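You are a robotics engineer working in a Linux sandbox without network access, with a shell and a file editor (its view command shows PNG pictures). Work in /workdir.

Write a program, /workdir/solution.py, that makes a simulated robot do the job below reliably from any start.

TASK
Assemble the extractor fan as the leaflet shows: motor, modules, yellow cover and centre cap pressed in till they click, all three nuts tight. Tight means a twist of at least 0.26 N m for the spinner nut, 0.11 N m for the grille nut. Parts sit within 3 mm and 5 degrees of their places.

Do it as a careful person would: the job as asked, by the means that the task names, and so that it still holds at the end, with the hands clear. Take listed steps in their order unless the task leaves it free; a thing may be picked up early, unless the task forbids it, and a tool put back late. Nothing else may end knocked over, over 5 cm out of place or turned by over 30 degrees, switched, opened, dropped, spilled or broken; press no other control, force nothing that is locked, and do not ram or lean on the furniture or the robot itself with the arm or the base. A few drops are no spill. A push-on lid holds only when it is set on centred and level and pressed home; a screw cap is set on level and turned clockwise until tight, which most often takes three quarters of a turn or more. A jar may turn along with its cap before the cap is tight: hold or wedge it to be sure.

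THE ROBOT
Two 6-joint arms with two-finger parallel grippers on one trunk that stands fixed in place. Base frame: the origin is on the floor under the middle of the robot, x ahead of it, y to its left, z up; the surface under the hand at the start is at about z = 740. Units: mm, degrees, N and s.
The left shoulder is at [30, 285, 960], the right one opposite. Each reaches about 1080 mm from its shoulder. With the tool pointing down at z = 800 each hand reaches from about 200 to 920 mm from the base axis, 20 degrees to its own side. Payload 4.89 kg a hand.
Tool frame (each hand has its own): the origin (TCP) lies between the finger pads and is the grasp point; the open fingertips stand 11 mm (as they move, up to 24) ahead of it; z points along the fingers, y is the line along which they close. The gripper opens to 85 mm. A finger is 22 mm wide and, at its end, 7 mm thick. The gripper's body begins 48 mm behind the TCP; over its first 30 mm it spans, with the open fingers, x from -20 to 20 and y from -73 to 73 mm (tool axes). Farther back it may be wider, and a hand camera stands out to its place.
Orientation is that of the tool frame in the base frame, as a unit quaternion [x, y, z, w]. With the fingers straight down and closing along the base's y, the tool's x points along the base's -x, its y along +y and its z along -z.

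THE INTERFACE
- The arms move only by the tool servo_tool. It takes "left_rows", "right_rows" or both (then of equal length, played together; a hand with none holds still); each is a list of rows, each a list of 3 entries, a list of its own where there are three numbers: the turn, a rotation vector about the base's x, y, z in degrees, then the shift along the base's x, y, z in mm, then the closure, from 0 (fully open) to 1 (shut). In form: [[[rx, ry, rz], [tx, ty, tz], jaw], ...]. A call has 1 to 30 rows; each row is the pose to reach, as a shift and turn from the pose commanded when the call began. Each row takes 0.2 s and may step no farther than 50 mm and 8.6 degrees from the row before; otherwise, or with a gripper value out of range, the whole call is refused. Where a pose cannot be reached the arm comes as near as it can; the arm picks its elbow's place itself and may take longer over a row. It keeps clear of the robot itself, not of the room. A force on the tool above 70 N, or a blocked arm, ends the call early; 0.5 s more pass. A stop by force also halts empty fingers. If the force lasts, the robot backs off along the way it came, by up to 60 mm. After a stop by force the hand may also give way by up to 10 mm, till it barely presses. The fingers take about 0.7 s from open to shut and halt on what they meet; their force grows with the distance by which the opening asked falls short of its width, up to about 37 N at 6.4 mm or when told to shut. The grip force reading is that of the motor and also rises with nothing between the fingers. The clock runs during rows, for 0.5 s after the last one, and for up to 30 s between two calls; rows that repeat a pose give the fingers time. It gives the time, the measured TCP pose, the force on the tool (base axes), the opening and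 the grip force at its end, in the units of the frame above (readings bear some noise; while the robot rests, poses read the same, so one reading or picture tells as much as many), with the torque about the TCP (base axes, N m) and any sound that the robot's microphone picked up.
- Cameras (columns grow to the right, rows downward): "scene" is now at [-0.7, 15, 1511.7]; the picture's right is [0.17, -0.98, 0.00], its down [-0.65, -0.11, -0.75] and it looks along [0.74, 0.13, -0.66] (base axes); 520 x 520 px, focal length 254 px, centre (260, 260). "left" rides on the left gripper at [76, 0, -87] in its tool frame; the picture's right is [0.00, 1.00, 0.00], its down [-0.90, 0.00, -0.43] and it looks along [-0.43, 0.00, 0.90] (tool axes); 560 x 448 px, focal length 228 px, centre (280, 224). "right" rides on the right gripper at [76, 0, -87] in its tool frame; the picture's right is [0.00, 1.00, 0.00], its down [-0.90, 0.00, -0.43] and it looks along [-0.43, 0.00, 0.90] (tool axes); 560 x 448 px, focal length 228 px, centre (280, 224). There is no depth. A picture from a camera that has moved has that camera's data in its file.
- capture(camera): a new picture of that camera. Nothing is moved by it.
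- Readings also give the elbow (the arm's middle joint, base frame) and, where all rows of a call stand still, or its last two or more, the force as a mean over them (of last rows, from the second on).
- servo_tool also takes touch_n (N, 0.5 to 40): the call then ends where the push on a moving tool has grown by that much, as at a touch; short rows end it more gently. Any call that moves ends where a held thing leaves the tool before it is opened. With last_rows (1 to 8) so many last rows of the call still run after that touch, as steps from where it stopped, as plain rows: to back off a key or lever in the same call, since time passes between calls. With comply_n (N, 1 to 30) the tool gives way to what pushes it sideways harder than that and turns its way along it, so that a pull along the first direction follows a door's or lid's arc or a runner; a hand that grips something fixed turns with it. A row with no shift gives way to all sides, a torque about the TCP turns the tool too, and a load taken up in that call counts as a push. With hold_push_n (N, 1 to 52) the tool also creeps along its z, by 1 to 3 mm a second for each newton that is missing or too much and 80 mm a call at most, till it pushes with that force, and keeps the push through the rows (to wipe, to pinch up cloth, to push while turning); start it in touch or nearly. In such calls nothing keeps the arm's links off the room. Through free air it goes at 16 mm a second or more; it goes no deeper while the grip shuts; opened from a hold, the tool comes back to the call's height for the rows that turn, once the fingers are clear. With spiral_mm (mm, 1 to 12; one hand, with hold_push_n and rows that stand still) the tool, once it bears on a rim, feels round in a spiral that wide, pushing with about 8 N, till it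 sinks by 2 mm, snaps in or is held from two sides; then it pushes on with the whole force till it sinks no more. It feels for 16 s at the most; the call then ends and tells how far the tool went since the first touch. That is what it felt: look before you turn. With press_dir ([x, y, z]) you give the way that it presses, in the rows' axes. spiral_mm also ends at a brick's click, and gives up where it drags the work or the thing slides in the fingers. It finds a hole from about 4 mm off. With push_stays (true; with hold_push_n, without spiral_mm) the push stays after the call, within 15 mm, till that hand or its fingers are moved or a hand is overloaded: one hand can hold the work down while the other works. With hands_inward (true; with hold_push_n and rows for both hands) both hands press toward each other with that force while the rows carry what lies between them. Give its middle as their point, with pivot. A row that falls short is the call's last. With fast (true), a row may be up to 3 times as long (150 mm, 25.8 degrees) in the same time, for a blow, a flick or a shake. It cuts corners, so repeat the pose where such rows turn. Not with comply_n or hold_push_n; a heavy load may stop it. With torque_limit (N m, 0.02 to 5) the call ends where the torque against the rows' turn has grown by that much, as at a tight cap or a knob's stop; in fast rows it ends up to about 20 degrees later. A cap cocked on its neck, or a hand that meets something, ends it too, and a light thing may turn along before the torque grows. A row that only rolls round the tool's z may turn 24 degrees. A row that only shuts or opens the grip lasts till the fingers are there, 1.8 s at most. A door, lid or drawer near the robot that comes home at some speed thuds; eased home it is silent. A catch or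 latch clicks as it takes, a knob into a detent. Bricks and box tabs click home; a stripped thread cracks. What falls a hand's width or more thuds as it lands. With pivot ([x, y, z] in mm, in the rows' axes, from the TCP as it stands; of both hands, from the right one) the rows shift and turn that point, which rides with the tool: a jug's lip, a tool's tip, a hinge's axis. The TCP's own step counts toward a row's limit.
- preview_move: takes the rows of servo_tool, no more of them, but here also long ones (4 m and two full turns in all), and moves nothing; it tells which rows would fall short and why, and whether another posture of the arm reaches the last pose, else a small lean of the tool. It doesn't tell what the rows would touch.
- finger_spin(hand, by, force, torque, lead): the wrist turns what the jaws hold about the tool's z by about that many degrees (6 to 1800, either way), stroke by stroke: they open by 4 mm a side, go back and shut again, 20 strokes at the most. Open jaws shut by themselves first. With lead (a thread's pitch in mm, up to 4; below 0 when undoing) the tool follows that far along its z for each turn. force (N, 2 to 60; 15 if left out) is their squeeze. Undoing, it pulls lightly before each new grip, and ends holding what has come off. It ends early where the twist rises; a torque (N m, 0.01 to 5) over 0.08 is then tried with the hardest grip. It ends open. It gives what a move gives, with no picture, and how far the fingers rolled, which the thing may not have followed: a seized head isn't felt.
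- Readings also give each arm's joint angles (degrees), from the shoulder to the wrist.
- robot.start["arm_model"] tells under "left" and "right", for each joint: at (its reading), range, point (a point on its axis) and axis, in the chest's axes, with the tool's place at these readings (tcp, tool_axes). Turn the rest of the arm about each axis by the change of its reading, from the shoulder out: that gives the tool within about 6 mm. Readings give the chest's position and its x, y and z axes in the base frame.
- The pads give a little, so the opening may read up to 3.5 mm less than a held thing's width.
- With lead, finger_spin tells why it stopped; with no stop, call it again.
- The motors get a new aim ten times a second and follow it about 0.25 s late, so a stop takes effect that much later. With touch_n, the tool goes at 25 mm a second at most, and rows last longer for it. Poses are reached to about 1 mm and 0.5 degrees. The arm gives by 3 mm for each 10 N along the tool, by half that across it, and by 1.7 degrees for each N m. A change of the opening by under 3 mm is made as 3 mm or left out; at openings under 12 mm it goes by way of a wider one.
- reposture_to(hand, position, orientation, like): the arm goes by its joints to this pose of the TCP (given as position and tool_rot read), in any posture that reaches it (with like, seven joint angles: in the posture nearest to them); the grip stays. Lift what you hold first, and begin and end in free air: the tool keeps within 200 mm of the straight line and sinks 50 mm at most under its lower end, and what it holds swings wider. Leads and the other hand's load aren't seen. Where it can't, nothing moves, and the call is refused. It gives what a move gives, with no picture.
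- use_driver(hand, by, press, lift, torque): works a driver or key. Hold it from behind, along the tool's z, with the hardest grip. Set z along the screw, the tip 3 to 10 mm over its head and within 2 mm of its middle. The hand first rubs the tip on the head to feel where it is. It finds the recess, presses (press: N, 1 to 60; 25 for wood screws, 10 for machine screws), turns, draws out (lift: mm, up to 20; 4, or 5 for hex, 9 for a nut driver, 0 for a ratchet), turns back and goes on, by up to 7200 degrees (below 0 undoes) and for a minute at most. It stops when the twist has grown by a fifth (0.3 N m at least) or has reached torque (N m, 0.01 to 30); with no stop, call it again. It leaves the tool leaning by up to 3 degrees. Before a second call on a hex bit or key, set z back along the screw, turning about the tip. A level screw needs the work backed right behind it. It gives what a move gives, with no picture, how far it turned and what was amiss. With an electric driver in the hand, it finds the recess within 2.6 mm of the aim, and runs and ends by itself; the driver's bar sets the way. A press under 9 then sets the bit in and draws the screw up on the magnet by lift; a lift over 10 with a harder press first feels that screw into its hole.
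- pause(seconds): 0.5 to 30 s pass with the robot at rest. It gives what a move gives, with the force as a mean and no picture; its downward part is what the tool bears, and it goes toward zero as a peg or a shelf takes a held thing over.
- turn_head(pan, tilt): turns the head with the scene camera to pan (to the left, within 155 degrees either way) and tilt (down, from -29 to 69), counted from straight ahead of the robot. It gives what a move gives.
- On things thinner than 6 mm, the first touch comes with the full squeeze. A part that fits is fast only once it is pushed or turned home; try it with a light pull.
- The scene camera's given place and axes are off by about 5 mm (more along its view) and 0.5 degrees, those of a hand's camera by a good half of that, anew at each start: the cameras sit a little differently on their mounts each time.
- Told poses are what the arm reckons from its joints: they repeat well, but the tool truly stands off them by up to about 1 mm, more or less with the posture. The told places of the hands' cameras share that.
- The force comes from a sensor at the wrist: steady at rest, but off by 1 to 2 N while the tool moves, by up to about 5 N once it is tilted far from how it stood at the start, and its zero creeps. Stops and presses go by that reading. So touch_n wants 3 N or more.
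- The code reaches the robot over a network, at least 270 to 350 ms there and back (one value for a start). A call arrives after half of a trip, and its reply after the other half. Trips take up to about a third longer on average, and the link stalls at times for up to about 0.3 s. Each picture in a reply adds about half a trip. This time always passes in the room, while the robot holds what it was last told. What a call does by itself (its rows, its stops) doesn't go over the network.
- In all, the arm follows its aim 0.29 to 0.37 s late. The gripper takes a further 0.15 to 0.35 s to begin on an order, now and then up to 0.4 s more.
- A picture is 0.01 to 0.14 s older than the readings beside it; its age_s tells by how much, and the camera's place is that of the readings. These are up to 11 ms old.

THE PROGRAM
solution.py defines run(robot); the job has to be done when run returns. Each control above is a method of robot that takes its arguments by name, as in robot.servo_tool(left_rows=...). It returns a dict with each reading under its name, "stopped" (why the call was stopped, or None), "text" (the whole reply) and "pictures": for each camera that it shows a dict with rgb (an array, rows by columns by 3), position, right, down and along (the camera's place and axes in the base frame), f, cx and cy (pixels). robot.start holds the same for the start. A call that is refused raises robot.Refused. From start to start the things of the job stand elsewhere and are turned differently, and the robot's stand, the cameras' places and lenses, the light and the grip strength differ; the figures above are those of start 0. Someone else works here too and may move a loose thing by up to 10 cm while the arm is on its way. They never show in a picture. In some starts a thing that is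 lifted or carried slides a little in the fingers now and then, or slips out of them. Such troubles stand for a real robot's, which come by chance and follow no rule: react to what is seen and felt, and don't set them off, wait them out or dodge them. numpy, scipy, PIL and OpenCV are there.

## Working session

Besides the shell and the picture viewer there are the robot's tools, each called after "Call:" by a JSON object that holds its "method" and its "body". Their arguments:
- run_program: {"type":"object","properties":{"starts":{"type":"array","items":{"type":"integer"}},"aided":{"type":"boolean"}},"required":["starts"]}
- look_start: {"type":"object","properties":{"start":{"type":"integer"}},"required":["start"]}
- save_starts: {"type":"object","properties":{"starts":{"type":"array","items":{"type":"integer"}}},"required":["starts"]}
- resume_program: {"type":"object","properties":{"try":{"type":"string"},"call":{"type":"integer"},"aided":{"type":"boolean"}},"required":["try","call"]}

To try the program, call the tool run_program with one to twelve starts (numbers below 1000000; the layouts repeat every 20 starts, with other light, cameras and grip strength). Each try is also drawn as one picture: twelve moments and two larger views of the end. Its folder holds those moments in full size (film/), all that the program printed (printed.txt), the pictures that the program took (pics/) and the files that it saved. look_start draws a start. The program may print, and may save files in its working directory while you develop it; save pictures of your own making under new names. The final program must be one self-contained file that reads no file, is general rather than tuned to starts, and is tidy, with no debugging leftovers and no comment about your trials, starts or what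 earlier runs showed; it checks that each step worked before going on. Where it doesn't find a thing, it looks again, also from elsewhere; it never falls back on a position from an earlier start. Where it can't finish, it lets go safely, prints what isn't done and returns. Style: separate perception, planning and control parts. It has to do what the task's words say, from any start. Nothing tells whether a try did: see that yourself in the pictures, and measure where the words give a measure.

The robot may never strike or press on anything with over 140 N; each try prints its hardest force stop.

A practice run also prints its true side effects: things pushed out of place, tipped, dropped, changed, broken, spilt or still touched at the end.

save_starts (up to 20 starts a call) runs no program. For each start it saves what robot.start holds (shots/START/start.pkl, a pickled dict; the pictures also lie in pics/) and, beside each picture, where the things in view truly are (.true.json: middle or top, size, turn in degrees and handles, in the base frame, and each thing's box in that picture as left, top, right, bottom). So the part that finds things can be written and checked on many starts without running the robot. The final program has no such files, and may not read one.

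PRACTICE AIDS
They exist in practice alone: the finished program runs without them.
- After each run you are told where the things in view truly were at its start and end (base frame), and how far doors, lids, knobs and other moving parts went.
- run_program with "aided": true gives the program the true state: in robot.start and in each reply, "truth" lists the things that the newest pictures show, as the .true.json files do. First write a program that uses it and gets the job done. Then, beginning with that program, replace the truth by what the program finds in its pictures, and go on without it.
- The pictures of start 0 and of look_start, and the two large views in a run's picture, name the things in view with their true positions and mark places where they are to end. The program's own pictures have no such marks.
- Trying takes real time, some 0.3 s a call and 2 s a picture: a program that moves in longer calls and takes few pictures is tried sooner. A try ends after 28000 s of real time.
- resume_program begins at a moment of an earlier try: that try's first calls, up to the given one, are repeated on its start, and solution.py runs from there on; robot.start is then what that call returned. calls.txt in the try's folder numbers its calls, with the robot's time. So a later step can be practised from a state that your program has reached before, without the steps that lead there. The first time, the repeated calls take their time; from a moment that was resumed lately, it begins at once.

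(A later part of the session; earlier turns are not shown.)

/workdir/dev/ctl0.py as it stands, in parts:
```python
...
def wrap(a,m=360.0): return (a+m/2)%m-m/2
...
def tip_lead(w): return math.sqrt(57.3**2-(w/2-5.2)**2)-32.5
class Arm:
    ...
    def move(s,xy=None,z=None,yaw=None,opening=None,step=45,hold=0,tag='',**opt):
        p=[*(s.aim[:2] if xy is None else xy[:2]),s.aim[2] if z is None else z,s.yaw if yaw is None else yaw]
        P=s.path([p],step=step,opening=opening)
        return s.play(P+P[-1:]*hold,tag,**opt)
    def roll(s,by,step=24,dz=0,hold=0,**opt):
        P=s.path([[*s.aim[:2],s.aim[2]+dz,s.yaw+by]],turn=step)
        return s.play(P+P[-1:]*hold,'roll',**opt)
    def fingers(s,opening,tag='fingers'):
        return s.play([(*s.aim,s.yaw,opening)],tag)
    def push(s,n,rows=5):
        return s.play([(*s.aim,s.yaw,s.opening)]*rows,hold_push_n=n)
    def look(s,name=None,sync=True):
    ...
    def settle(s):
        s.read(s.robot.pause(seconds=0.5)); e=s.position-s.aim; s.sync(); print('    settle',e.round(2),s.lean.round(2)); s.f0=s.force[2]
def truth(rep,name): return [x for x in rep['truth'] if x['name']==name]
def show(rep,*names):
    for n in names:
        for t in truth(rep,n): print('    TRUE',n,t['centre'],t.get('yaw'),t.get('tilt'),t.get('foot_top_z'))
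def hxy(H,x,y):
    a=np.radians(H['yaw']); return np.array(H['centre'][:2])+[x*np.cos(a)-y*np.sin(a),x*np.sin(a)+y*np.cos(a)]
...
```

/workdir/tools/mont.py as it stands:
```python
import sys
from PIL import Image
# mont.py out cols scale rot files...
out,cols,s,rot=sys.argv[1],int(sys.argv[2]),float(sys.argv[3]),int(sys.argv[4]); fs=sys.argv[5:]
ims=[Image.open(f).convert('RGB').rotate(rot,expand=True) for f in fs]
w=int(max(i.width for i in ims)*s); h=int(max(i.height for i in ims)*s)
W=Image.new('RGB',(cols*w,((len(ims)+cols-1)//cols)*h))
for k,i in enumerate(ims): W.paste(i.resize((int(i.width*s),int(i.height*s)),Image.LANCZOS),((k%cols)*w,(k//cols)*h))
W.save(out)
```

```bash
cd /workdir; sed -e 's/the commanded pose now lies.*//' -e 's/stopped in row/stop/' -e 's/the force on the tool changed by as much as was asked/touch/' runs/014_start3/printed.txt | cut -c1-190 | head -130
```

```text
t=273.0 r init p=[580.9, 46.8, 859.3] e=[0.0, 0.0, 0.0] yaw=193.0 F=[0.2, -0.1, 0.3] Tz=-0.01 gap=31.6 gf=0.1 
t=274.9 r fingers p=[580.8, 46.8, 859.4] e=[-0.1, 0.0, 0.1] yaw=193.0 F=[0.2, -1.7, 0.9] Tz=-0.01 gap=21.8 gf=32.8 
t=279.7 r roll p=[580.5, 46.7, 859.0] e=[-0.4, -0.1, -0.3] yaw=3.3 F=[0.5, 0.2, 0.9] Tz=0.1 gap=21.4 gf=32.8 
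t=281.3 r fingers p=[580.5, 46.7, 859.0] e=[-0.4, -0.1, -0.3] yaw=3.3 F=[0.0, 0.2, 1.1] Tz=0.0 gap=31.6 gf=0.0 
    settle [-0.3 -0.1 -0.2] [-0.01  0.46  0.  ]
    look h0 p-aim [-1.64  0.64 -0.82] p-last [-1.64  0.64 -0.82] rot [-0.03 -0.59  0.05] [ 0.01 -0.46 -0.  ]
    look sens_pre p-aim [-1.47  0.07 -0.48] p-last [-1.47 -0.03 -1.08] rot [ 0.02 -0.09  0.03] [ 0.    0.   -0.09]
    settle [0.   0.   0.69] [0. 0. 0.]
t=295.3 r {'touch_n': 5} p=[606.1, -269.2, 779.1] e=[0.1, -0.2, -0.4] yaw=10.9 F=[0.8, -0.4, 0.8] Tz=0.03 gap=41.7 gf=0.0 
t=297.7 r fingers p=[606.1, -269.2, 779.2] e=[0.1, -0.2, -0.3] yaw=10.9 F=[1.0, -0.6, 1.0] Tz=0.03 gap=21.8 gf=33.4 
t=299.9 r lifted p=[605.9, -269.2, 904.6] e=[-0.1, -0.2, -0.4] yaw=10.9 F=[0.5, 0.3, 0.2] Tz=-0.02 gap=21.8 gf=32.7 
    look sens_lift p-aim [-1.6   0.17 -1.71] p-last [-1.5   0.37 -1.31] rot [ 0.03 -0.07  0.11] [ 0.  0. -0.]
    TRUE humidity sensor [606.0, -269.0, 881.0] -80.0 0 [869.0, 893.0]
    look sens_over p-aim [-1.83  0.5  -1.55] p-last [-1.22  0.67 -1.25] rot [-0.04 -0.19 -0.04] [-0.03 -0.11 -0.13]
    TRUE humidity sensor [607.0, -38.0, 833.0] -117.0 1 [821.0, 845.0]
    settle [-0.41 -0.17 -0.41] [ 0.03  0.11 -0.  ]
t=308.0 r over p=[607.7, -37.6, 851.5] e=[0.4, -0.1, -0.0] yaw=-26.2 F=[-0.7, -0.7, 1.9] Tz=0.01 gap=21.8 gf=32.7 
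t=310.7 r {'touch_n': 4} p=[608.0, -37.5, 842.3] e=[0.7, 0.0, 0.1] yaw=-26.2 F=[0.1, -0.5, 1.6] Tz=0.02 gap=21.8 gf=32.8 ["stop 9 (right hand): touch; 
    TRUE humidity sensor [608.0, -38.0, 819.0] -116.0 0 [807.0, 831.0]
    depth left 0.7942985307609334
t=312.7 r {'hold_push_n': 8} p=[608.1, -37.4, 842.2] e=[0.8, 0.1, 1.9] yaw=-26.1 F=[-1.3, -1.3, 7.6] Tz=0.04 gap=21.8 gf=33.5 
    TRUE humidity sensor [608.0, -38.0, 819.0] -116.0 1 [807.0, 831.0]
    depth left 0.6942985307610243
    look sens_in p-aim [-0.77  0.83  1.05] p-last [-1.56  0.71 -0.81] rot [-0.06 -0.21  0.01] [-0.03 -0.11 -0.13]
t=314.9 r unload p=[608.1, -37.5, 842.3] e=[0.8, 0.0, 0.1] yaw=-26.1 F=[-0.2, -0.8, 3.4] Tz=0.03 gap=21.8 gf=32.7 
t=316.6 r fingers p=[608.1, -37.7, 840.9] e=[0.8, -0.2, -1.3] yaw=-26.1 F=[0.3, 0.2, 1.3] Tz=0.01 gap=30.0 gf=0.0 
    settle [ 0.69  0.23 -1.26] [-0.05 -0.22 -0.  ]
t=321.0 r fingers p=[608.0, -37.3, 863.3] e=[0.0, 0.0, 0.0] yaw=-26.1 F=[0.1, 0.0, 0.3] Tz=-0.02 gap=0.0 gf=27.0 
t=323.7 r {'touch_n': 3} p=[607.9, -37.5, 855.3] e=[-0.1, -0.2, 0.6] yaw=-26.1 F=[-0.2, 0.0, 2.0] Tz=0.01 gap=0.0 gf=23.0 ["stop 8 (right hand): touch; 
t=325.4 r {'hold_push_n': 10} p=[608.0, -37.4, 855.1] e=[0.0, -0.1, 2.9] yaw=-26.1 F=[-1.4, -1.1, 9.7] Tz=0.02 gap=0.0 gf=22.9 
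    TRUE humidity sensor [608.0, -38.0, 819.0] -116.0 0 [807.0, 831.0]
t=327.0 r {'hold_push_n': 20} p=[608.1, -37.6, 854.0] e=[0.1, -0.3, 5.5] yaw=-26.1 F=[-4.1, -2.0, 18.4] Tz=0.0 gap=0.0 gf=23.0 ['heard: snap']
    TRUE humidity sensor [608.0, -38.0, 818.0] -116.0 0 [806.0, 830.0]
t=328.6 r {'hold_push_n': 30} p=[608.1, -37.5, 853.9] e=[0.1, -0.2, 8.9] yaw=-26.2 F=[-6.7, -3.6, 29.5] Tz=-0.03 gap=0.0 gf=23.3 
    TRUE humidity sensor [608.0, -38.0, 818.0] -116.0 0 [806.0, 830.0]
t=330.2 r {'hold_push_n': 40} p=[608.2, -37.5, 853.9] e=[0.2, -0.2, 11.9] yaw=-26.2 F=[-8.9, -4.9, 39.8] Tz=-0.05 gap=0.0 gf=22.7 
    TRUE humidity sensor [608.0, -38.0, 818.0] -116.0 0 [806.0, 830.0]
    look sens_after p-aim [-1.67  0.58 -7.48] p-last [-1.47  0.68 -0.98] rot [ 0.   -0.02  0.12] [0.03 0.11 0.  ]
    TRUE humidity sensor [608.0, -38.0, 818.0] -116.0 0 [806.0, 830.0]
    TRUE fan housing [580.0, 47.0, 802.0] -26.0 0 [740.0, 864.0]
    local [ 62.4 -64.1]
    look timer_pre p-aim [-1.35  0.66 -7.14] p-last [-0.85  0.66 -0.94] rot [-0.06 -0.42  0.05] [-0.17 -0.32 -0.11]
    settle [-0.5  -0.1  -6.11] [0.01 0.32 0.  ]
t=344.5 r {'touch_n': 5} p=[601.0, -210.3, 779.6] e=[0.0, -0.3, 0.1] yaw=-92.1 F=[0.7, -0.1, 0.9] Tz=0.01 gap=42.1 gf=0.0 
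t=347.0 r fingers p=[601.0, -210.3, 779.7] e=[0.0, -0.3, 0.2] yaw=-92.1 F=[0.8, -0.2, 0.8] Tz=0.01 gap=21.8 gf=32.4 
t=349.2 r lifted p=[601.1, -210.1, 905.2] e=[0.1, -0.1, 0.2] yaw=-92.1 F=[-0.3, 0.2, 0.0] Tz=-0.01 gap=21.8 gf=32.8 
    look timer_lift p-aim [-1.04  0.87 -1.03] p-last [-1.14  0.97 -1.23] rot [-0.05  0.1   0.15] [-0.08  0.24 -0.  ]
    TRUE timer module [601.0, -211.0, 881.0] -93.0 0 [869.0, 893.0]
    look timer_over p-aim [-1.36  0.29 -1.29] p-last [-1.23  0.09 -0.98] rot [ 0.04 -0.34  0.24] [ 0.06 -0.25  0.12]
    TRUE timer module [498.0, 13.0, 827.0] 154.0 1 [815.0, 840.0]
    settle [-0.24  0.19 -0.11] [-0.06  0.25 -0.  ]
t=362.1 r over p=[499.8, 13.3, 851.6] e=[0.9, 0.2, 0.1] yaw=154.1 F=[-1.0, -0.4, 0.6] Tz=0.0 gap=21.8 gf=33.3 
t=363.6 r {'touch_n': 4} p=[499.7, 13.2, 850.9] e=[0.8, 0.1, 0.0] yaw=154.1 F=[-0.6, 0.5, 0.0] Tz=0.01 gap=21.8 gf=32.8 ["stop 3 (right hand): touch; 
    TRUE timer module [499.0, 13.0, 822.0] 154.0 1 [810.0, 834.0]
    depth left 9.394298530760956
t=365.6 r {'hold_push_n': 8} p=[499.8, 13.0, 848.5] e=[0.9, -0.1, 2.0] yaw=154.1 F=[0.8, -0.4, 7.6] Tz=0.01 gap=21.8 gf=32.7 
    TRUE timer module [499.0, 13.0, 819.0] 154.0 1 [807.0, 831.0]
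    depth left 6.994298530760979
    look timer_in p-aim [-0.01  0.23  0.7 ] p-last [-0.87  0.34 -1.34] rot [0.06 0.02 0.22] [0.03 0.11 0.12]
t=367.8 r unload p=[499.9, 13.0, 848.6] e=[1.0, -0.1, 0.1] yaw=154.1 F=[-0.3, -0.1, 3.6] Tz=0.02 gap=21.8 gf=33.5 
t=369.5 r fingers p=[499.7, 12.9, 847.4] e=[0.8, -0.2, -1.1] yaw=154.1 F=[-0.2, 0.1, 0.7] Tz=0.0 gap=30.0 gf=0.1 
    settle [ 0.56 -0.11 -1.26] [-0.19 -0.31  0.  ]
t=374.0 r fingers p=[499.4, 13.0, 863.4] e=[-0.1, 0.0, 0.1] yaw=154.1 F=[-0.5, 0.7, 0.3] Tz=-0.02 gap=0.0 gf=26.5 
t=376.6 r {'touch_n': 3} p=[499.6, 13.1, 855.2] e=[0.1, 0.1, 0.3] yaw=154.1 F=[-0.2, 0.1, 1.1] Tz=0.0 gap=0.0 gf=26.4 ["stop 8 (right hand): touch; 
t=378.2 r {'hold_push_n': 10} p=[499.8, 13.3, 855.0] e=[0.3, 0.3, 2.9] yaw=154.2 F=[-1.7, -1.4, 9.8] Tz=0.04 gap=0.0 gf=23.0 
    TRUE timer module [499.0, 13.0, 819.0] 154.0 0 [807.0, 831.0]
t=379.9 r {'hold_push_n': 20} p=[499.8, 12.9, 854.1] e=[0.3, -0.1, 5.7] yaw=154.2 F=[-4.1, -3.4, 19.1] Tz=0.05 gap=0.0 gf=23.2 ['heard: snap']
    TRUE timer module [499.0, 13.0, 818.0] 154.0 0 [806.0, 830.0]
t=381.5 r {'hold_push_n': 30} p=[499.9, 12.9, 854.0] e=[0.4, -0.1, 9.2] yaw=154.2 F=[-6.3, -5.0, 30.7] Tz=0.04 gap=0.0 gf=23.3 
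    TRUE timer module [499.0, 13.0, 818.0] 154.0 0 [806.0, 830.0]
t=383.1 r {'hold_push_n': 40} p=[499.9, 13.0, 854.0] e=[0.4, 0.0, 12.0] yaw=154.2 F=[-8.1, -6.7, 40.0] Tz=0.02 gap=0.0 gf=23.3 
    TRUE timer module [500.0, 13.0, 818.0] 154.0 0 [806.0, 830.0]
    look timer_after p-aim [-1.31  0.16 -6.57] p-last [-0.81  0.06 -0.97] rot [ 0.08 -0.36  0.12] [ 0.06 -0.25 -0.  ]
    TRUE timer module [500.0, 13.0, 818.0] 154.0 0 [806.0, 830.0]
    TRUE fan housing [581.0, 47.0, 802.0] -26.0 0 [740.0, 864.0]
    local [-57.9 -66.1]
    look capa_pre p-aim [-1.56  0.13 -5.54] p-last [-1.66  0.53 -0.94] rot [-0.04  0.1   0.14] [0.   0.23 0.  ]
    settle [ 0.   -0.5  -4.71] [-0.   -0.23 -0.  ]
t=400.1 r {'touch_n': 5} p=[586.0, -359.7, 786.2] e=[0.0, 0.3, -0.3] yaw=-0.0 F=[-0.1, 0.1, 1.5] Tz=0.01 gap=41.7 gf=0.0 
t=402.4 r fingers p=[585.9, -359.7, 786.2] e=[-0.1, 0.3, -0.3] yaw=0.0 F=[-0.1, -0.2, 1.6] Tz=0.01 gap=21.8 gf=33.1 
t=404.4 r lifted p=[585.7, -359.7, 905.1] e=[-0.3, 0.3, 0.1] yaw=0.0 F=[0.3, -0.4, 1.1] Tz=-0.01 gap=21.8 gf=32.0 
    look capa_lift p-aim [-1.93  0.67 -0.95] p-last [-1.63  0.37 -1.05] rot [-0.07 -0.12  0.14] [-0.11  0.    0.  ]
    TRUE motor capacitor [586.0, -360.0, 879.0] -92.0 0 [863.0, 895.0]
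    look capa_over p-aim [-1.21  0.8  -1.34] p-last [-1.08  0.56 -1.23] rot [-0.12 -0.1   0.16] [-0.11 -0.02  0.09]
    TRUE motor capacitor [665.0, 77.0, 841.0] -70.0 1 [825.0, 857.0]
    settle [ 0.06  0.15 -0.21] [ 0.11  0.02 -0.  ]
t=413.1 r over p=[660.7, 90.4, 862.4] e=[-0.6, 0.3, -0.1] yaw=23.7 F=[0.4, -0.6, 0.6] Tz=0.0 gap=21.8 gf=33.0 
t=416.5 r {'touch_n': 4} p=[661.6, 90.5, 848.4] e=[0.3, 0.4, 0.5] yaw=23.7 F=[1.5, 0.1, 2.1] Tz=0.01 gap=21.8 gf=32.7 ["stop 12 (right hand): touch; 
    TRUE motor capacitor [662.0, 91.0, 822.0] -68.0 1 [806.0, 838.0]
    depth left -0.10570146923904389
t=418.5 r {'hold_push_n': 8} p=[661.6, 90.6, 848.2] e=[0.3, 0.5, 2.3] yaw=23.7 F=[0.3, -1.0, 8.3] Tz=0.0 gap=21.8 gf=32.5 
    TRUE motor capacitor [662.0, 91.0, 822.0] -68.0 1 [806.0, 838.0]
    depth left -0.3057014692389757
    look capa_in p-aim [-1.19  1.    1.41] p-last [-1.52  0.46 -0.93] rot [ 0.37 -0.3  -0.17] [ 0.27 -0.18 -0.35]
t=420.7 r unload p=[661.4, 90.6, 848.3] e=[0.1, 0.5, 0.1] yaw=23.7 F=[3.0, -0.3, 3.9] Tz=0.0 gap=21.8 gf=32.2 
t=422.1 r fingers p=[661.4, 90.5, 847.0] e=[0.1, 0.4, -1.2] yaw=23.7 F=[-0.1, 0.2, 0.9] Tz=0.01 gap=30.4 gf=0.1 
    settle [ 0.03  0.55 -1.26] [-0.31 -0.18  0.  ]
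t=426.6 r fingers p=[661.2, 90.7, 871.3] e=[-0.1, 0.1, 0.0] yaw=23.7 F=[0.0, -0.3, 0.3] Tz=-0.02 gap=0.0 gf=26.3 
t=429.6 r {'touch_n': 3} p=[661.2, 90.5, 861.9] e=[-0.1, -0.1, 0.5] yaw=23.7 F=[0.3, -0.1, 1.7] Tz=0.0 gap=0.0 gf=26.2 ["stop 8 (right hand): touch; 
t=431.2 r {'hold_push_n': 10} p=[661.2, 90.5, 861.9] e=[-0.1, -0.1, 3.1] yaw=23.7 F=[-1.3, -1.7, 10.7] Tz=0.01 gap=0.0 gf=23.4 
    TRUE motor capacitor [662.0, 91.0, 822.0] -67.0 0 [806.0, 838.0]
t=432.8 r {'hold_push_n': 20} p=[661.2, 90.5, 861.8] e=[-0.1, -0.1, 6.0] yaw=23.7 F=[-3.5, -3.1, 20.2] Tz=0.02 gap=0.0 gf=22.8 
    TRUE motor capacitor [662.0, 91.0, 822.0] -67.0 0 [806.0, 838.0]
t=434.5 r {'hold_push_n': 30} p=[661.2, 90.5, 861.8] e=[-0.1, -0.1, 8.9] yaw=23.7 F=[-5.7, -4.8, 29.8] Tz=0.02 gap=0.0 gf=22.9 
    TRUE motor capacitor [662.0, 91.0, 822.0] -67.0 0 [806.0, 838.0]
t=436.1 r {'hold_push_n': 40} p=[661.2, 90.6, 861.7] e=[-0.1, 0.0, 11.7] yaw=23.7 F=[-7.7, -6.3, 39.1] Tz=0.02 gap=0.0 gf=23.0 
    TRUE motor capacitor [662.0, 91.0, 822.0] -67.0 0 [806.0, 838.0]
    look capa_after p-aim [-1.71  0.49 -9.55] p-last [-1.81  0.19 -0.95] rot [-0.21 -0.37  0.17] [-0.18 -0.27 -0.  ]
    TRUE motor capacitor [662.0, 91.0, 822.0] -67.0 0 [806.0, 838.0]
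    TRUE fan housing [580.0, 57.0, 802.0] -23.0 0 [740.0, 864.0]
    local [62.2 63.3]
    look cover_pre p-aim [-1.47  0.34 -9.78] p-last [-0.97  0.64 -0.83] rot [-0.12  0.11  0.34] [-0.16  0.33  0.22]
    settle [-0.5  -0.4  -8.55] [ 0.08 -0.24  0.  ]
t=451.6 r {'touch_n': 5} p=[526.6, -223.2, 775.7] e=[0.6, -0.2, -0.4] yaw=-91.8 F=[-0.7, -0.7, 1.1] Tz=0.02 gap=40.6 gf=0.0 
t=453.3 r fingers p=[526.7, -223.2, 775.8] e=[0.7, -0.2, -0.3] yaw=-91.8 F=[-0.4, -0.9, 1.6] Tz=0.01 gap=20.7 gf=33.1 
t=455.5 r lifted p=[526.0, -223.3, 904.8] e=[0.0, -0.3, -0.2] yaw=-91.8 F=[0.6, -0.3, 0.1] Tz=-0.01 gap=20.7 gf=33.6 
    look cover_lift p-aim [-0.97  0.57 -1.36] p-last [-0.97  0.87 -1.16] rot [-0.11 -0.09  0.11] [-0.16  0.   -0.  ]
    TRUE terminal cover [526.0, -223.0, 881.0] -92.0 1 [873.0, 890.0]
    look cover_over p-aim [-0.62  0.2  -1.36] p-last [-0.89 -0.19 -1.11] rot [0.06 0.13 0.06] [ 0.05  0.22 -0.07]
    TRUE terminal cover [566.0, 139.0, 835.0] 157.0 1 [827.0, 844.0]
    settle [ 0.37  0.38 -0.05] [-0.05 -0.22 -0.  ]
t=468.3 r over p=[566.3, 139.2, 853.8] e=[0.4, 0.2, -0.3] yaw=156.9 F=[0.2, -0.5, 1.2] Tz=0.0 gap=20.7 gf=32.2 
t=472.0 r {'touch_n': 4} p=[565.8, 139.0, 839.2] e=[-0.1, -0.0, 0.2] yaw=156.9 F=[0.2, 0.1, 2.0] Tz=0.01 gap=20.7 gf=32.8 ["stop 13 (right hand): touch; 
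    TRUE terminal cover [566.0, 139.0, 816.0] 157.0 0 [807.0, 825.0]
    depth left 1.1456399562663222
t=474.0 r {'hold_push_n': 8} p=[566.0, 139.0, 839.0] e=[0.1, -0.0, 1.8] yaw=156.9 F=[-0.9, -0.7, 7.5] Tz=0.03 gap=20.7 gf=32.9 
    TRUE terminal cover [567.0, 139.0, 816.0] 157.0 0 [807.0, 824.0]
    depth left 0.9456399562662767
    look cover_in p-aim [-0.66  0.31  0.62] p-last [-0.73  0.33 -1.21] rot [ 0.24 -0.35  0.02] [ 0.2  -0.16 -0.07]
t=476.2 r unload p=[566.1, 138.7, 839.1] e=[0.2, -0.3, 0.1] yaw=156.9 F=[-0.1, 1.1, 5.5] Tz=0.01 gap=20.7 gf=32.7 
```

```bash
cd /workdir/runs/014_start3; python3 ../../tools/mont.py ../../tmp/a.png 3 1.1 180 timer_pre.png timer_lift.png timer_over.png sens_over.png capa_over.png cover_over.png; cd ../..; python3 - <<'EOF'
import pickle,numpy as np,glob
from scipy.spatial.transform import Rotation as Rot
for n in range(0,20,2):
    s=pickle.load(open(f'shots/{n}/start.pkl','rb'))
    o=[]
    for h in('left','right'):
        P=s['pictures'][h]; R=Rot.from_quat(s[h+'_tool_rot'])
        o.append((R.inv().apply(np.array(P['position'])-s[h+'_position']).round(1).tolist(),R.inv().apply(P['along']).round(3).tolist(),P['f'],P['rgb'].shape[:2]))
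    print(n,o)
# fit c0 and base bias from one run
A=[];b=[]
for f in glob.glob('runs/014_start3/*.pkl'):
    d=pickle.load(open(f,'rb')); R=Rot.from_quat(d['q']).as_matrix()
    A.append(np.c_[R[:2,:2],np.eye(2)]); b.append((np.array(d['pic']['position'])-d['p'])[:2])
x=np.linalg.lstsq(np.vstack(A),np.hstack(b),rcond=None); print(x[0],(np.vstack(A)@x[0]-np.hstack(b)).std())
EOF
```

```text
0 [([75.7, 0.4, -87.7], [-0.43, -0.0, 0.903], 227.7, (448, 560)), ([76.1, -1.3, -86.1], [-0.43, -0.001, 0.903], 227.7, (448, 560))]
2 [([76.9, -0.1, -87.3], [-0.431, 0.0, 0.902], 227.7, (448, 560)), ([76.2, 0.7, -85.9], [-0.431, 0.001, 0.902], 227.7, (448, 560))]
4 [([77.1, 0.1, -87.3], [-0.431, 0.001, 0.902], 227.7, (448, 560)), ([75.7, 0.5, -86.0], [-0.431, 0.001, 0.902], 227.7, (448, 560))]
6 [([76.4, 0.6, -87.5], [-0.43, -0.0, 0.903], 227.7, (448, 560)), ([75.3, -0.5, -86.0], [-0.43, 0.001, 0.903], 227.7, (448, 560))]
8 [([76.9, 0.5, -87.7], [-0.43, -0.001, 0.903], 227.7, (448, 560)), ([74.8, 0.6, -85.9], [-0.431, -0.001, 0.902], 227.7, (448, 560))]
10 [([75.7, 0.5, -87.3], [-0.429, -0.003, 0.903], 227.7, (448, 560)), ([76.3, -1.3, -86.0], [-0.428, -0.002, 0.904], 227.7, (448, 560))]
12 [([76.1, 0.8, -87.7], [-0.43, 0.001, 0.903], 227.7, (448, 560)), ([75.2, -1.3, -85.7], [-0.43, 0.001, 0.903], 227.7, (448, 560))]
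14 [([76.8, -0.2, -87.6], [-0.431, 0.002, 0.902], 227.7, (448, 560)), ([76.3, 0.6, -86.1], [-0.431, 0.003, 0.903], 227.7, (448, 560))]
16 [([76.9, 0.1, -87.2], [-0.432, 0.001, 0.902], 227.7, (448, 560)), ([75.5, 0.7, -86.2], [-0.431, -0.0, 0.902], 227.7, (448, 560))]
18 [([77.0, 0.1, -87.2], [-0.43, -0.0, 0.903], 227.7, (448, 560)), ([75.8, 0.6, -86.2], [-0.43, -0.001, 0.903], 227.7, (448, 560))]
[ 7.64384031e+01  3.37254344e-02 -1.37529815e+00  3.58167691e-01] 0.2953495721964276
```

View /workdir/tmp/a.png

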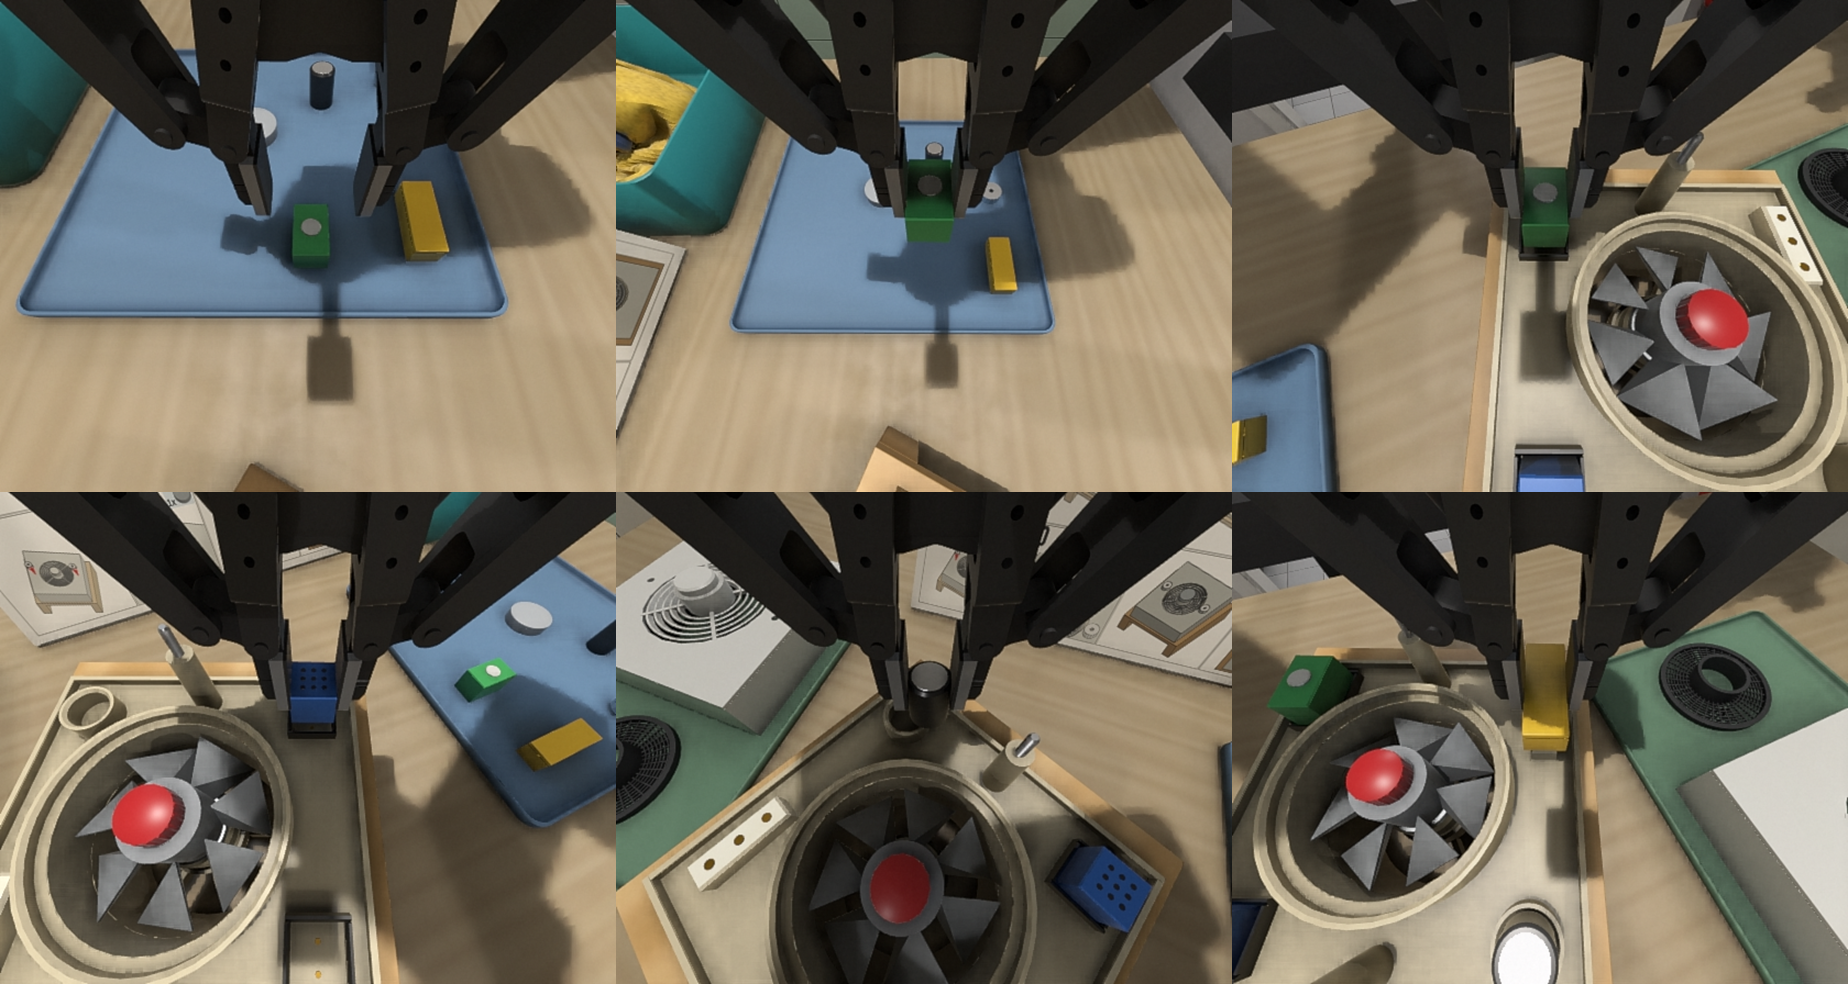

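```bash
cd /workdir
cat > dev/t2.py <<'EOF'
def run(robot):
    st=robot.pause(seconds=0.5)
    R=Arm(robot,'right',st); A=Arm(robot,'left',st)
    R.move(z=960); R.move((480,-380),1000,0,opening=85)
    A.move((560,320),900,0,opening=70)
    A.move(z=820); rep=A.look('screen_pre'); A.settle(); show(rep,'insect screen')
    A.move((560,320),750+tip_lead(70),step=3,touch_n=3)
    A.move(z=754+tip_lead(46),hold=1); A.fingers(0)
    A.move(z=930,step=25,tag='lifted'); show(A.look('screen_lift'),'insect screen')
    A.move((580,57)); A.move(z=900); rep=A.look('screen_over'); H=truth(rep,'fan housing')[0]; show(rep,'insect screen','fan housing'); A.settle()
    A.move(H['centre'],880)
    show(A.move(z=850,step=2,touch_n=4),'insect screen')
    for f in (8,16,25): show(A.push(f,rows=3),'insect screen')
    A.look('screen_in')
    A.move(z=A.position[2]); A.fingers(60); A.move(z=940); rep=A.look('screen_after'); show(rep,'insect screen','fan housing'); A.settle()
    H=truth(rep,'fan housing')[0]
    # grille
    A.move((725,320),900,0,opening=66); A.move(z=860); rep=A.look('grille_pre'); A.settle(); show(rep,'front grille')
    A.move((725,320),790+tip_lead(66),step=3,touch_n=3)
    A.move(z=796+tip_lead(42),hold=1); A.fingers(0)
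    A.move(z=975,step=25,tag='lifted'); rep=A.look('grille_lift'); show(rep,'front grille')
    yaw=wrap(H['yaw']+90,180)
    A.move(H['centre'],975,yaw); rep=A.look('grille_over'); show(rep,'front grille','fan housing'); A.settle()
    A.move(H['centre'],915,yaw); rep=A.look('grille_low'); show(rep,'front grille','fan housing')
    show(A.move(z=870,step=2,touch_n=4),'front grille','fan housing')
    A.look('grille_touch')
    for f in (8,16): show(A.push(f,rows=3),'front grille','fan housing')
    A.look('grille_in')
EOF
cat dev/ctl0.py dev/t2.py > solution.py
cat > tools/pr.sh <<'EOF'
#!/bin/bash
sed -e 's/the commanded pose now lies.*//' -e 's/stopped in row/stop/' -e 's/the force on the tool changed by as much as was asked/touch/' -e '/^    look/d' /workdir/runs/$1*/printed.txt | cut -c1-${2:-190}
EOF
chmod +x tools/pr.sh
```

```text
(no output)
```

Call:
{"method": "resume_program", "body": {"try": "014_start3", "call": 127, "aided": true}}

```text
start 3: the program ran to its end; ended at 444 s after 46 calls; force stops 0; side effects: xf cover is still touched; picture: runs/015_start3/film.png
truly, at the start (base frame, mm): fan housing middle [580.0, 50.0, 802.0], turned -24.0 degrees; fan impeller middle [713.0, -233.0, 760.0], turned -92.0 degrees; motor capacitor middle [586.0, -360.0, 760.0], turned -92.0 degrees; insect screen middle [560.0, 320.0, 753.0], turned -90.0 degrees; front grille middle [725.0, 320.0, 778.0], turned -90.0 degrees; fan motor middle [720.0, -389.0, 782.0], turned -92.0 degrees; spinner nut middle [645.0, -397.0, 750.0], turned -92.0 degrees; timer module middle [601.0, -210.0, 756.0], turned -92.0 degrees; humidity sensor middle [606.0, -269.0, 756.0], turned -79.0 degrees; terminal cover middle [526.0, -223.0, 752.0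], turned -92.0 degrees; grille nut middle [523.0, -313.0, 750.0], turned -92.0 degrees; grille nut middle [520.0, -388.0, 750.0], turned -92.0 degrees; centre cap middle [648.0, -322.0, 750.0], turned -92.0 degrees; module tray middle [628.0, -301.0, 745.0], turned -92.0 degrees; green parts tray middle [665.0, 320.0, 745.0], turned -90.0 degrees; yellow t-shirt middle [933.0, -405.0, 776.0], its own corners (two of the hem, then the upper outer ends) [[854.0, -410.0, 745.0], [926.0, -402.0, 745.0], [983.0, -504.0, 745.0], [878.0, -329.0, 745.0]], the middle of its top edge [1017.0, -428.0, 749.0], 21% lying open
truly, at the end (base frame, mm): fan housing middle [580.0, 47.0, 802.0], turned -26.0 degrees; fan impeller middle [580.0, 48.0, 816.0], turned -102.0 degrees; motor capacitor middle [586.0, -360.0, 760.0], turned -92.0 degrees; insect screen middle [580.0, 47.0, 835.0], turned -90.0 degrees; front grille middle [581.0, 47.0, 836.0], turned -26.0 degrees; fan motor middle [580.0, 47.0, 804.0], turned -102.0 degrees; timer module middle [391.0, -252.0, 751.0], turned -70.0 degrees; terminal cover middle [526.0, -223.0, 752.0], turned -92.0 degrees; grille nut middle [523.0, -313.0, 750.0], turned -92.0 degrees; grille nut middle [520.0, -388.0, 750.0], turned -92.0 degrees; centre cap middle [648.0, -322.0, 750.0], turned -92.0 degrees; module tray middle [628.0, -301.0, 745.0], turned -92.0 degrees; green parts tray middle [665.0, 320.0, 745.0], turned -90.0 degrees; fan leaflet middle [944.0, -41.0, 873.0], turned -88.0 degrees
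.1 -3.6] [0.11 0.23 0.  ]
    look grille_pre p-aim [ 0.24 -0.69  0.79] p-last [ 0.14 -0.79  0.49] rot [-0.12  0.24  0.07] [-0.11  0.46  0.  ]
    settle [0.1 0.1 0.1] [ 0.11 -0.34 -0.  ]
    TRUE front grille [725.0, 320.0, 778.0] -90.0 0 [744.0, 812.0]
t=419.9 l {'touch_n': 3} p=[725.5, 319.9, 809.1] e=[0.5, -0.1, 1.5] yaw=-0.1 F=[-0.1, 0.9, 3.0] Tz=-0.01 gap=66.3 gf=0.3 
t=423.8 l fingers p=[725.3, 320.3, 818.4] e=[0.3, 0.3, -0.2] yaw=-0.1 F=[-0.3, -0.1, -0.5] Tz=0.05 gap=42.1 gf=32.8 
t=426.2 l lifted p=[724.9, 320.1, 974.5] e=[-0.1, 0.1, -0.5] yaw=-0.0 F=[-0.6, 0.1, -1.1] Tz=-0.01 gap=42.1 gf=32.4 
    look grille_lift p-aim [-0.12 -0.48  0.54] p-last [-0.02 -0.58  1.04] rot [ 0.39 -0.25  0.09] [ 0.34 -0.11  0.  ]
    TRUE front grille [724.0, 321.0, 934.0] -90.0 0 [900.0, 968.0]
    look grille_over p-aim [-0.08 -1.64  0.62] p-last [ 0.32 -0.84  0.82] rot [ 0.09 -0.02  0.02] [ 0.1   0.06 -0.15]
    TRUE front grille [579.0, 46.0, 932.0] -26.0 0 [897.0, 966.0]
    TRUE fan housing [580.0, 47.0, 802.0] -26.0 0 [740.0, 864.0]
    settle [-0.2 -0.3  0. ] [-0.1  -0.06 -0.  ]
    look grille_low p-aim [ 0.11 -0.38  0.7 ] p-last [ 0.01 -1.08  0.7 ] rot [ 0.14 -0.05 -0.01] [ 0.1   0.06 -0.15]
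    TRUE front grille [580.0, 47.0, 872.0] -26.0 0 [837.0, 906.0]
    TRUE fan housing [580.0, 47.0, 802.0] -26.0 0 [740.0, 864.0]
t=439.1 l {'touch_n': 4} p=[580.5, 47.4, 880.2] e=[0.5, 0.4, 0.5] yaw=63.9 F=[-0.7, 0.5, 0.5] Tz=0.03 gap=42.1 gf=32.5 ["stopped in row 21 (left hand): the force on the tool changed by as much as was asked; the commanded pose now lies on the row's line, as far along as the tool got"]
    TRUE front grille [580.0, 47.0, 837.0] -26.0 0 [802.0, 871.0]
    TRUE fan housing [580.0, 47.0, 802.0] -26.0 0 [740.0, 864.0]
    look grille_touch p-aim [ 0.38 -0.8   0.89] p-last [-0.12 -1.2   0.38] rot [0.18 0.06 0.04] [ 0.19  0.12 -0.15]
t=441.6 l {'hold_push_n': 8} p=[580.7, 47.2, 880.1] e=[0.7, 0.2, 3.1] yaw=63.9 F=[-0.3, 0.8, 9.0] Tz=0.05 gap=42.1 gf=32.4 
    TRUE front grille [580.0, 47.0, 836.0] -26.0 0 [802.0, 871.0]
    TRUE fan housing [580.0, 47.0, 802.0] -26.0 0 [740.0, 864.0]
t=443.2 l {'hold_push_n': 16} p=[580.9, 47.1, 880.0] e=[0.9, 0.1, 4.6] yaw=63.9 F=[0.2, 2.0, 14.0] Tz=0.02 gap=42.1 gf=33.3 
    TRUE front grille [581.0, 47.0, 836.0] -26.0 0 [802.0, 871.0]
    TRUE fan housing [580.0, 47.0, 802.0] -26.0 0 [740.0, 864.0]
    look grille_in p-aim [ 0.99 -0.97  4.84] p-last [ 0.09 -1.07  0.28] rot [ 0.07 -0.33  0.02] [ 0.12 -0.19 -0.09]
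```

```bash
cd /workdir; tools/pr.sh 015 | head -28; tail -2 runs/014_start3/calls.txt runs/015_start3/calls.txt; cd runs/015_start3;  python3 ../../tools/mont.py ../../tmp/a.png 3 1.1 180 screen_pre.png screen_over.png screen_after.png grille_pre.png grille_over.png grille_low.png
```

```text
t=362.0 r init p=[499.2, 13.1, 856.4] e=[0.0, 0.0, 0.0] yaw=153.9 F=[0.0, -0.1, 0.6] Tz=0.01 gap=21.8 gf=32.8 
t=362.0 l init p=[500.2, 379.8, 1050.1] e=[0.0, 0.0, 0.0] yaw=0.0 F=[-0.6, 0.2, 0.5] Tz=0.03 gap=85.0 gf=0.0 
t=368.5 r  p=[480.2, -380.3, 1000.0] e=[0.2, -0.3, 0.0] yaw=0.3 F=[-0.4, 0.4, 0.6] Tz=0.0 gap=85.0 gf=0.0 ['heard: thud, thud']
    settle [-0.5  0.  -0.1] [0. 0. 0.]
    TRUE insect screen [560.0, 320.0, 753.0] -90.0 0 [744.0, 763.0]
t=378.9 l {'touch_n': 3} p=[560.3, 319.8, 766.5] e=[0.3, -0.2, 0.1] yaw=0.0 F=[0.1, 0.2, 0.2] Tz=0.02 gap=70.6 gf=0.1 
t=382.8 l fingers p=[559.8, 320.0, 775.9] e=[-0.2, 0.0, -0.1] yaw=0.0 F=[0.3, -0.5, 0.2] Tz=0.0 gap=44.1 gf=32.6 
t=385.2 l lifted p=[560.1, 320.0, 930.0] e=[0.1, 0.0, 0.0] yaw=0.0 F=[-0.2, 0.3, -0.9] Tz=0.0 gap=44.1 gf=32.4 
    TRUE insect screen [560.0, 320.0, 907.0] -90.0 0 [898.0, 917.0]
    TRUE insect screen [581.0, 57.0, 878.0] -90.0 0 [868.0, 888.0]
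    TRUE fan housing [580.0, 47.0, 802.0] -26.0 0 [740.0, 864.0]
    settle [ 0.7 -0.2  0.6] [0. 0. 0.]
t=396.6 l {'touch_n': 4} p=[579.7, 46.7, 857.7] e=[-0.3, -0.3, 0.3] yaw=0.0 F=[0.2, 0.2, 1.1] Tz=0.01 gap=44.1 gf=33.1 ["stop 13 (left hand): touch; 
    TRUE insect screen [580.0, 47.0, 835.0] -90.0 0 [826.0, 845.0]
t=398.2 l {'hold_push_n': 8} p=[580.0, 46.6, 857.6] e=[0.0, -0.4, 2.5] yaw=-0.0 F=[-0.5, 0.6, 8.7] Tz=0.01 gap=44.1 gf=32.1 
    TRUE insect screen [580.0, 47.0, 835.0] -90.0 0 [826.0, 845.0]
t=399.9 l {'hold_push_n': 16} p=[580.1, 46.5, 857.6] e=[0.1, -0.5, 4.5] yaw=-0.0 F=[-3.2, 2.5, 15.3] Tz=0.0 gap=44.1 gf=32.7 
    TRUE insect screen [580.0, 47.0, 835.0] -90.0 0 [826.0, 845.0]
t=401.5 l {'hold_push_n': 25} p=[580.1, 46.6, 857.0] e=[0.1, -0.4, 6.8] yaw=-0.1 F=[-4.9, 0.4, 22.7] Tz=-0.01 gap=44.1 gf=33.0 
    TRUE insect screen [580.0, 47.0, 835.0] -90.0 0 [826.0, 845.0]
t=405.6 l fingers p=[579.8, 47.0, 857.0] e=[-0.2, 0.0, 0.0] yaw=0.0 F=[0.6, -0.1, 0.2] Tz=0.02 gap=60.5 gf=0.1 
    TRUE insect screen [580.0, 47.0, 835.0] -90.0 0 [826.0, 845.0]
    TRUE fan housing [580.0, 47.0, 802.0] -26.0 0 [740.0, 864.0]
    settle [-0.4  0.1 -3.6] [0.11 0.23 0.  ]
    settle [0.1 0.1 0.1] [ 0.11 -0.34 -0.  ]
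    TRUE front grille [725.0, 320.0, 778.0] -90.0 0 [744.0, 812.0]
t=419.9 l {'touch_n': 3} p=[725.5, 319.9, 809.1] e=[0.5, -0.1, 1.5] yaw=-0.1 F=[-0.1, 0.9, 3.0] Tz=-0.01 gap=66.3 gf=0.3 
t=423.8 l fingers p=[725.3, 320.3, 818.4] e=[0.3, 0.3, -0.2] yaw=-0.1 F=[-0.3, -0.1, -0.5] Tz=0.05 gap=42.1 gf=32.8 tail: option used in invalid context -- 2
```

View /workdir/tmp/a.png

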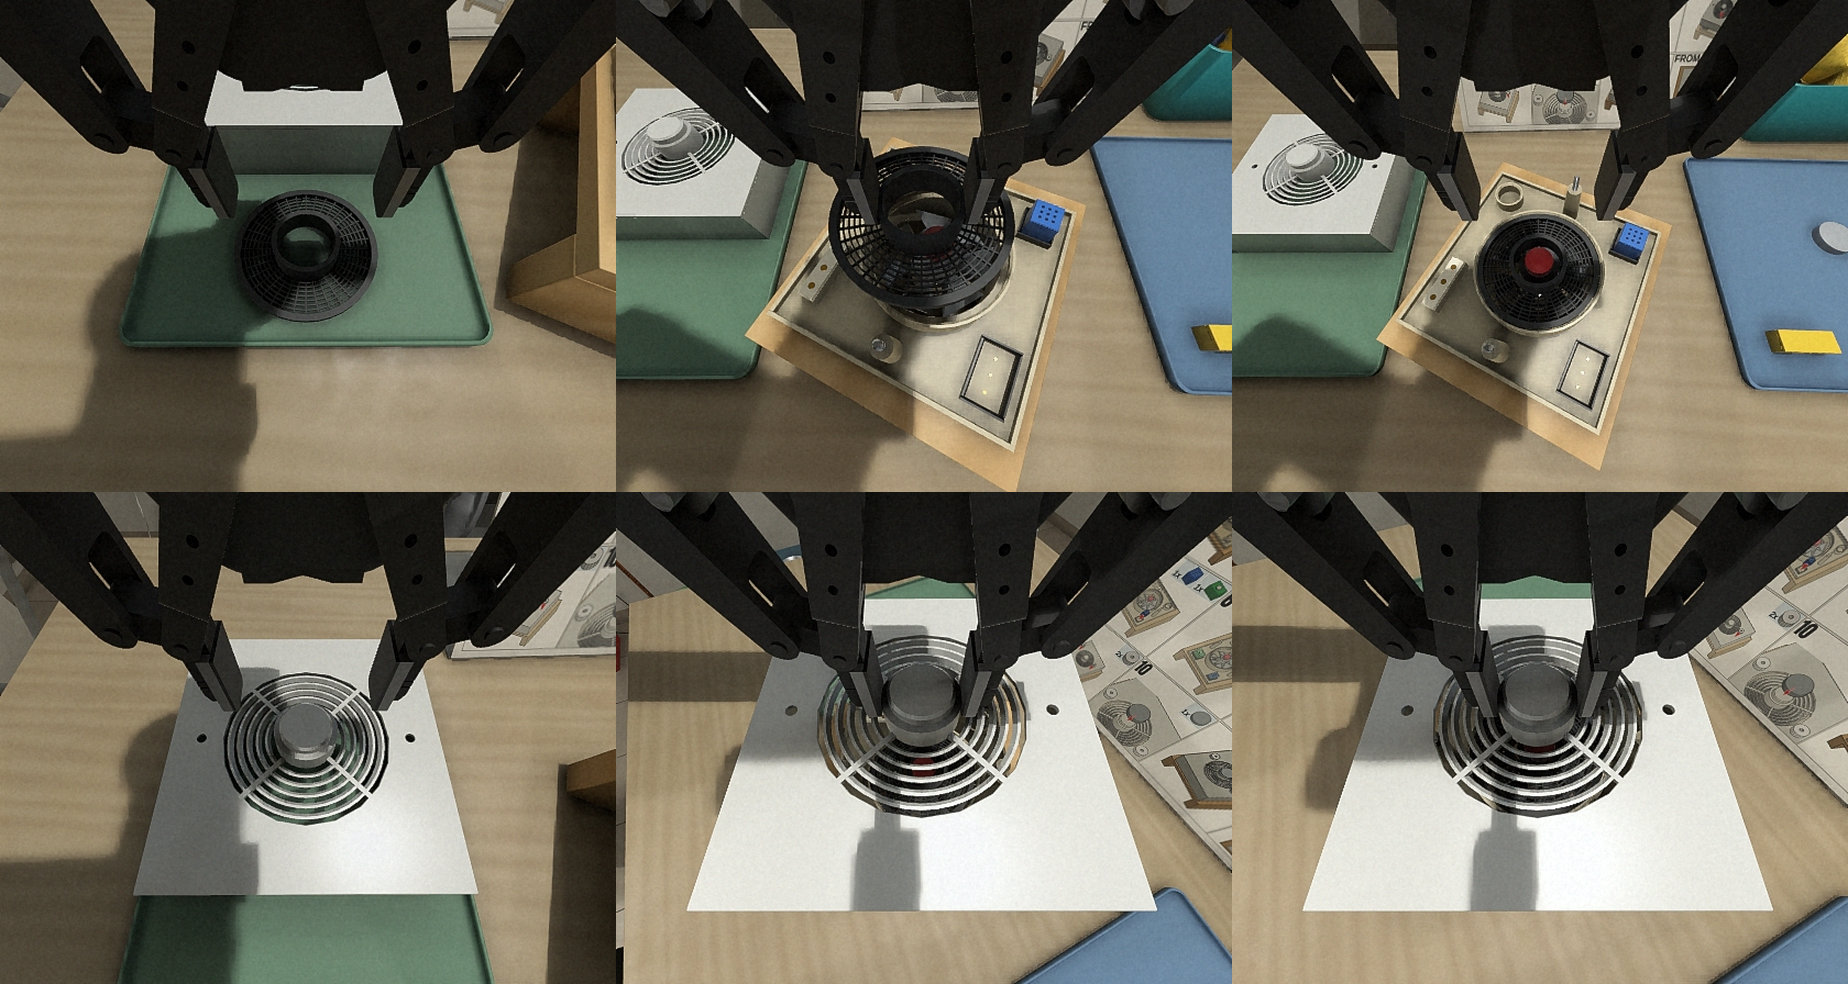

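```bash
cd /workdir
tail -n2 runs/014_start3/calls.txt; tail -n2 runs/015_start3/calls.txt
cat > dev/t3.py <<'EOF'
def nut(rep,xy):
    t=min(truth(rep,'grille nut') or [dict(centre=[0,0,0],yaw=0,tilt=0,foot_top_z=0)],key=lambda q:np.hypot(*(np.array(q['centre'][:2])-xy))); print('    NUT',t['centre'],t['yaw'],t['tilt'],t['foot_top_z']); return t
def run(robot):
    st=robot.pause(seconds=0.5)
    A=Arm(robot,'right',st); L=Arm(robot,'left',st)
    L.move(z=L.position[2]+7); L.fingers(60); L.move(z=960); L.move((480,400),1000,0,opening=85)
    rep=A.look('x'); 
    A.move((523,-313),830,0,opening=45); A.look('nut_pre'); A.settle()
    A.move((523,-313),746.5+tip_lead(23),step=5,touch_n=5); A.fingers(0); A.move(z=930,tag='lifted')
    H=dict(centre=[580.4,47.1],yaw=-26); xy=hxy(H,73,0)
    A.move(xy,930,140); rep=A.look('nut_over'); show(rep,'fan housing','front grille'); A.settle()
    A.move(xy,900); A.look('nut_low')
    nut(A.move(z=876,step=1.5,touch_n=3),xy)
    nut(A.push(4,rows=3),xy); A.look('nut_on')
    for k in range(3):
        nut(A.roll(-280,dz=-0.6),xy)
        A.fingers(32); nut(A.roll(280),xy); nut(A.fingers(0),xy)
    A.look('nut_turned')
EOF
cat dev/ctl0.py dev/t3.py > solution.py
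```

```text
203 495.7 s servo_tool
204 496.1 s capture
172 443.2 s servo_tool
173 443.5 s capture
```

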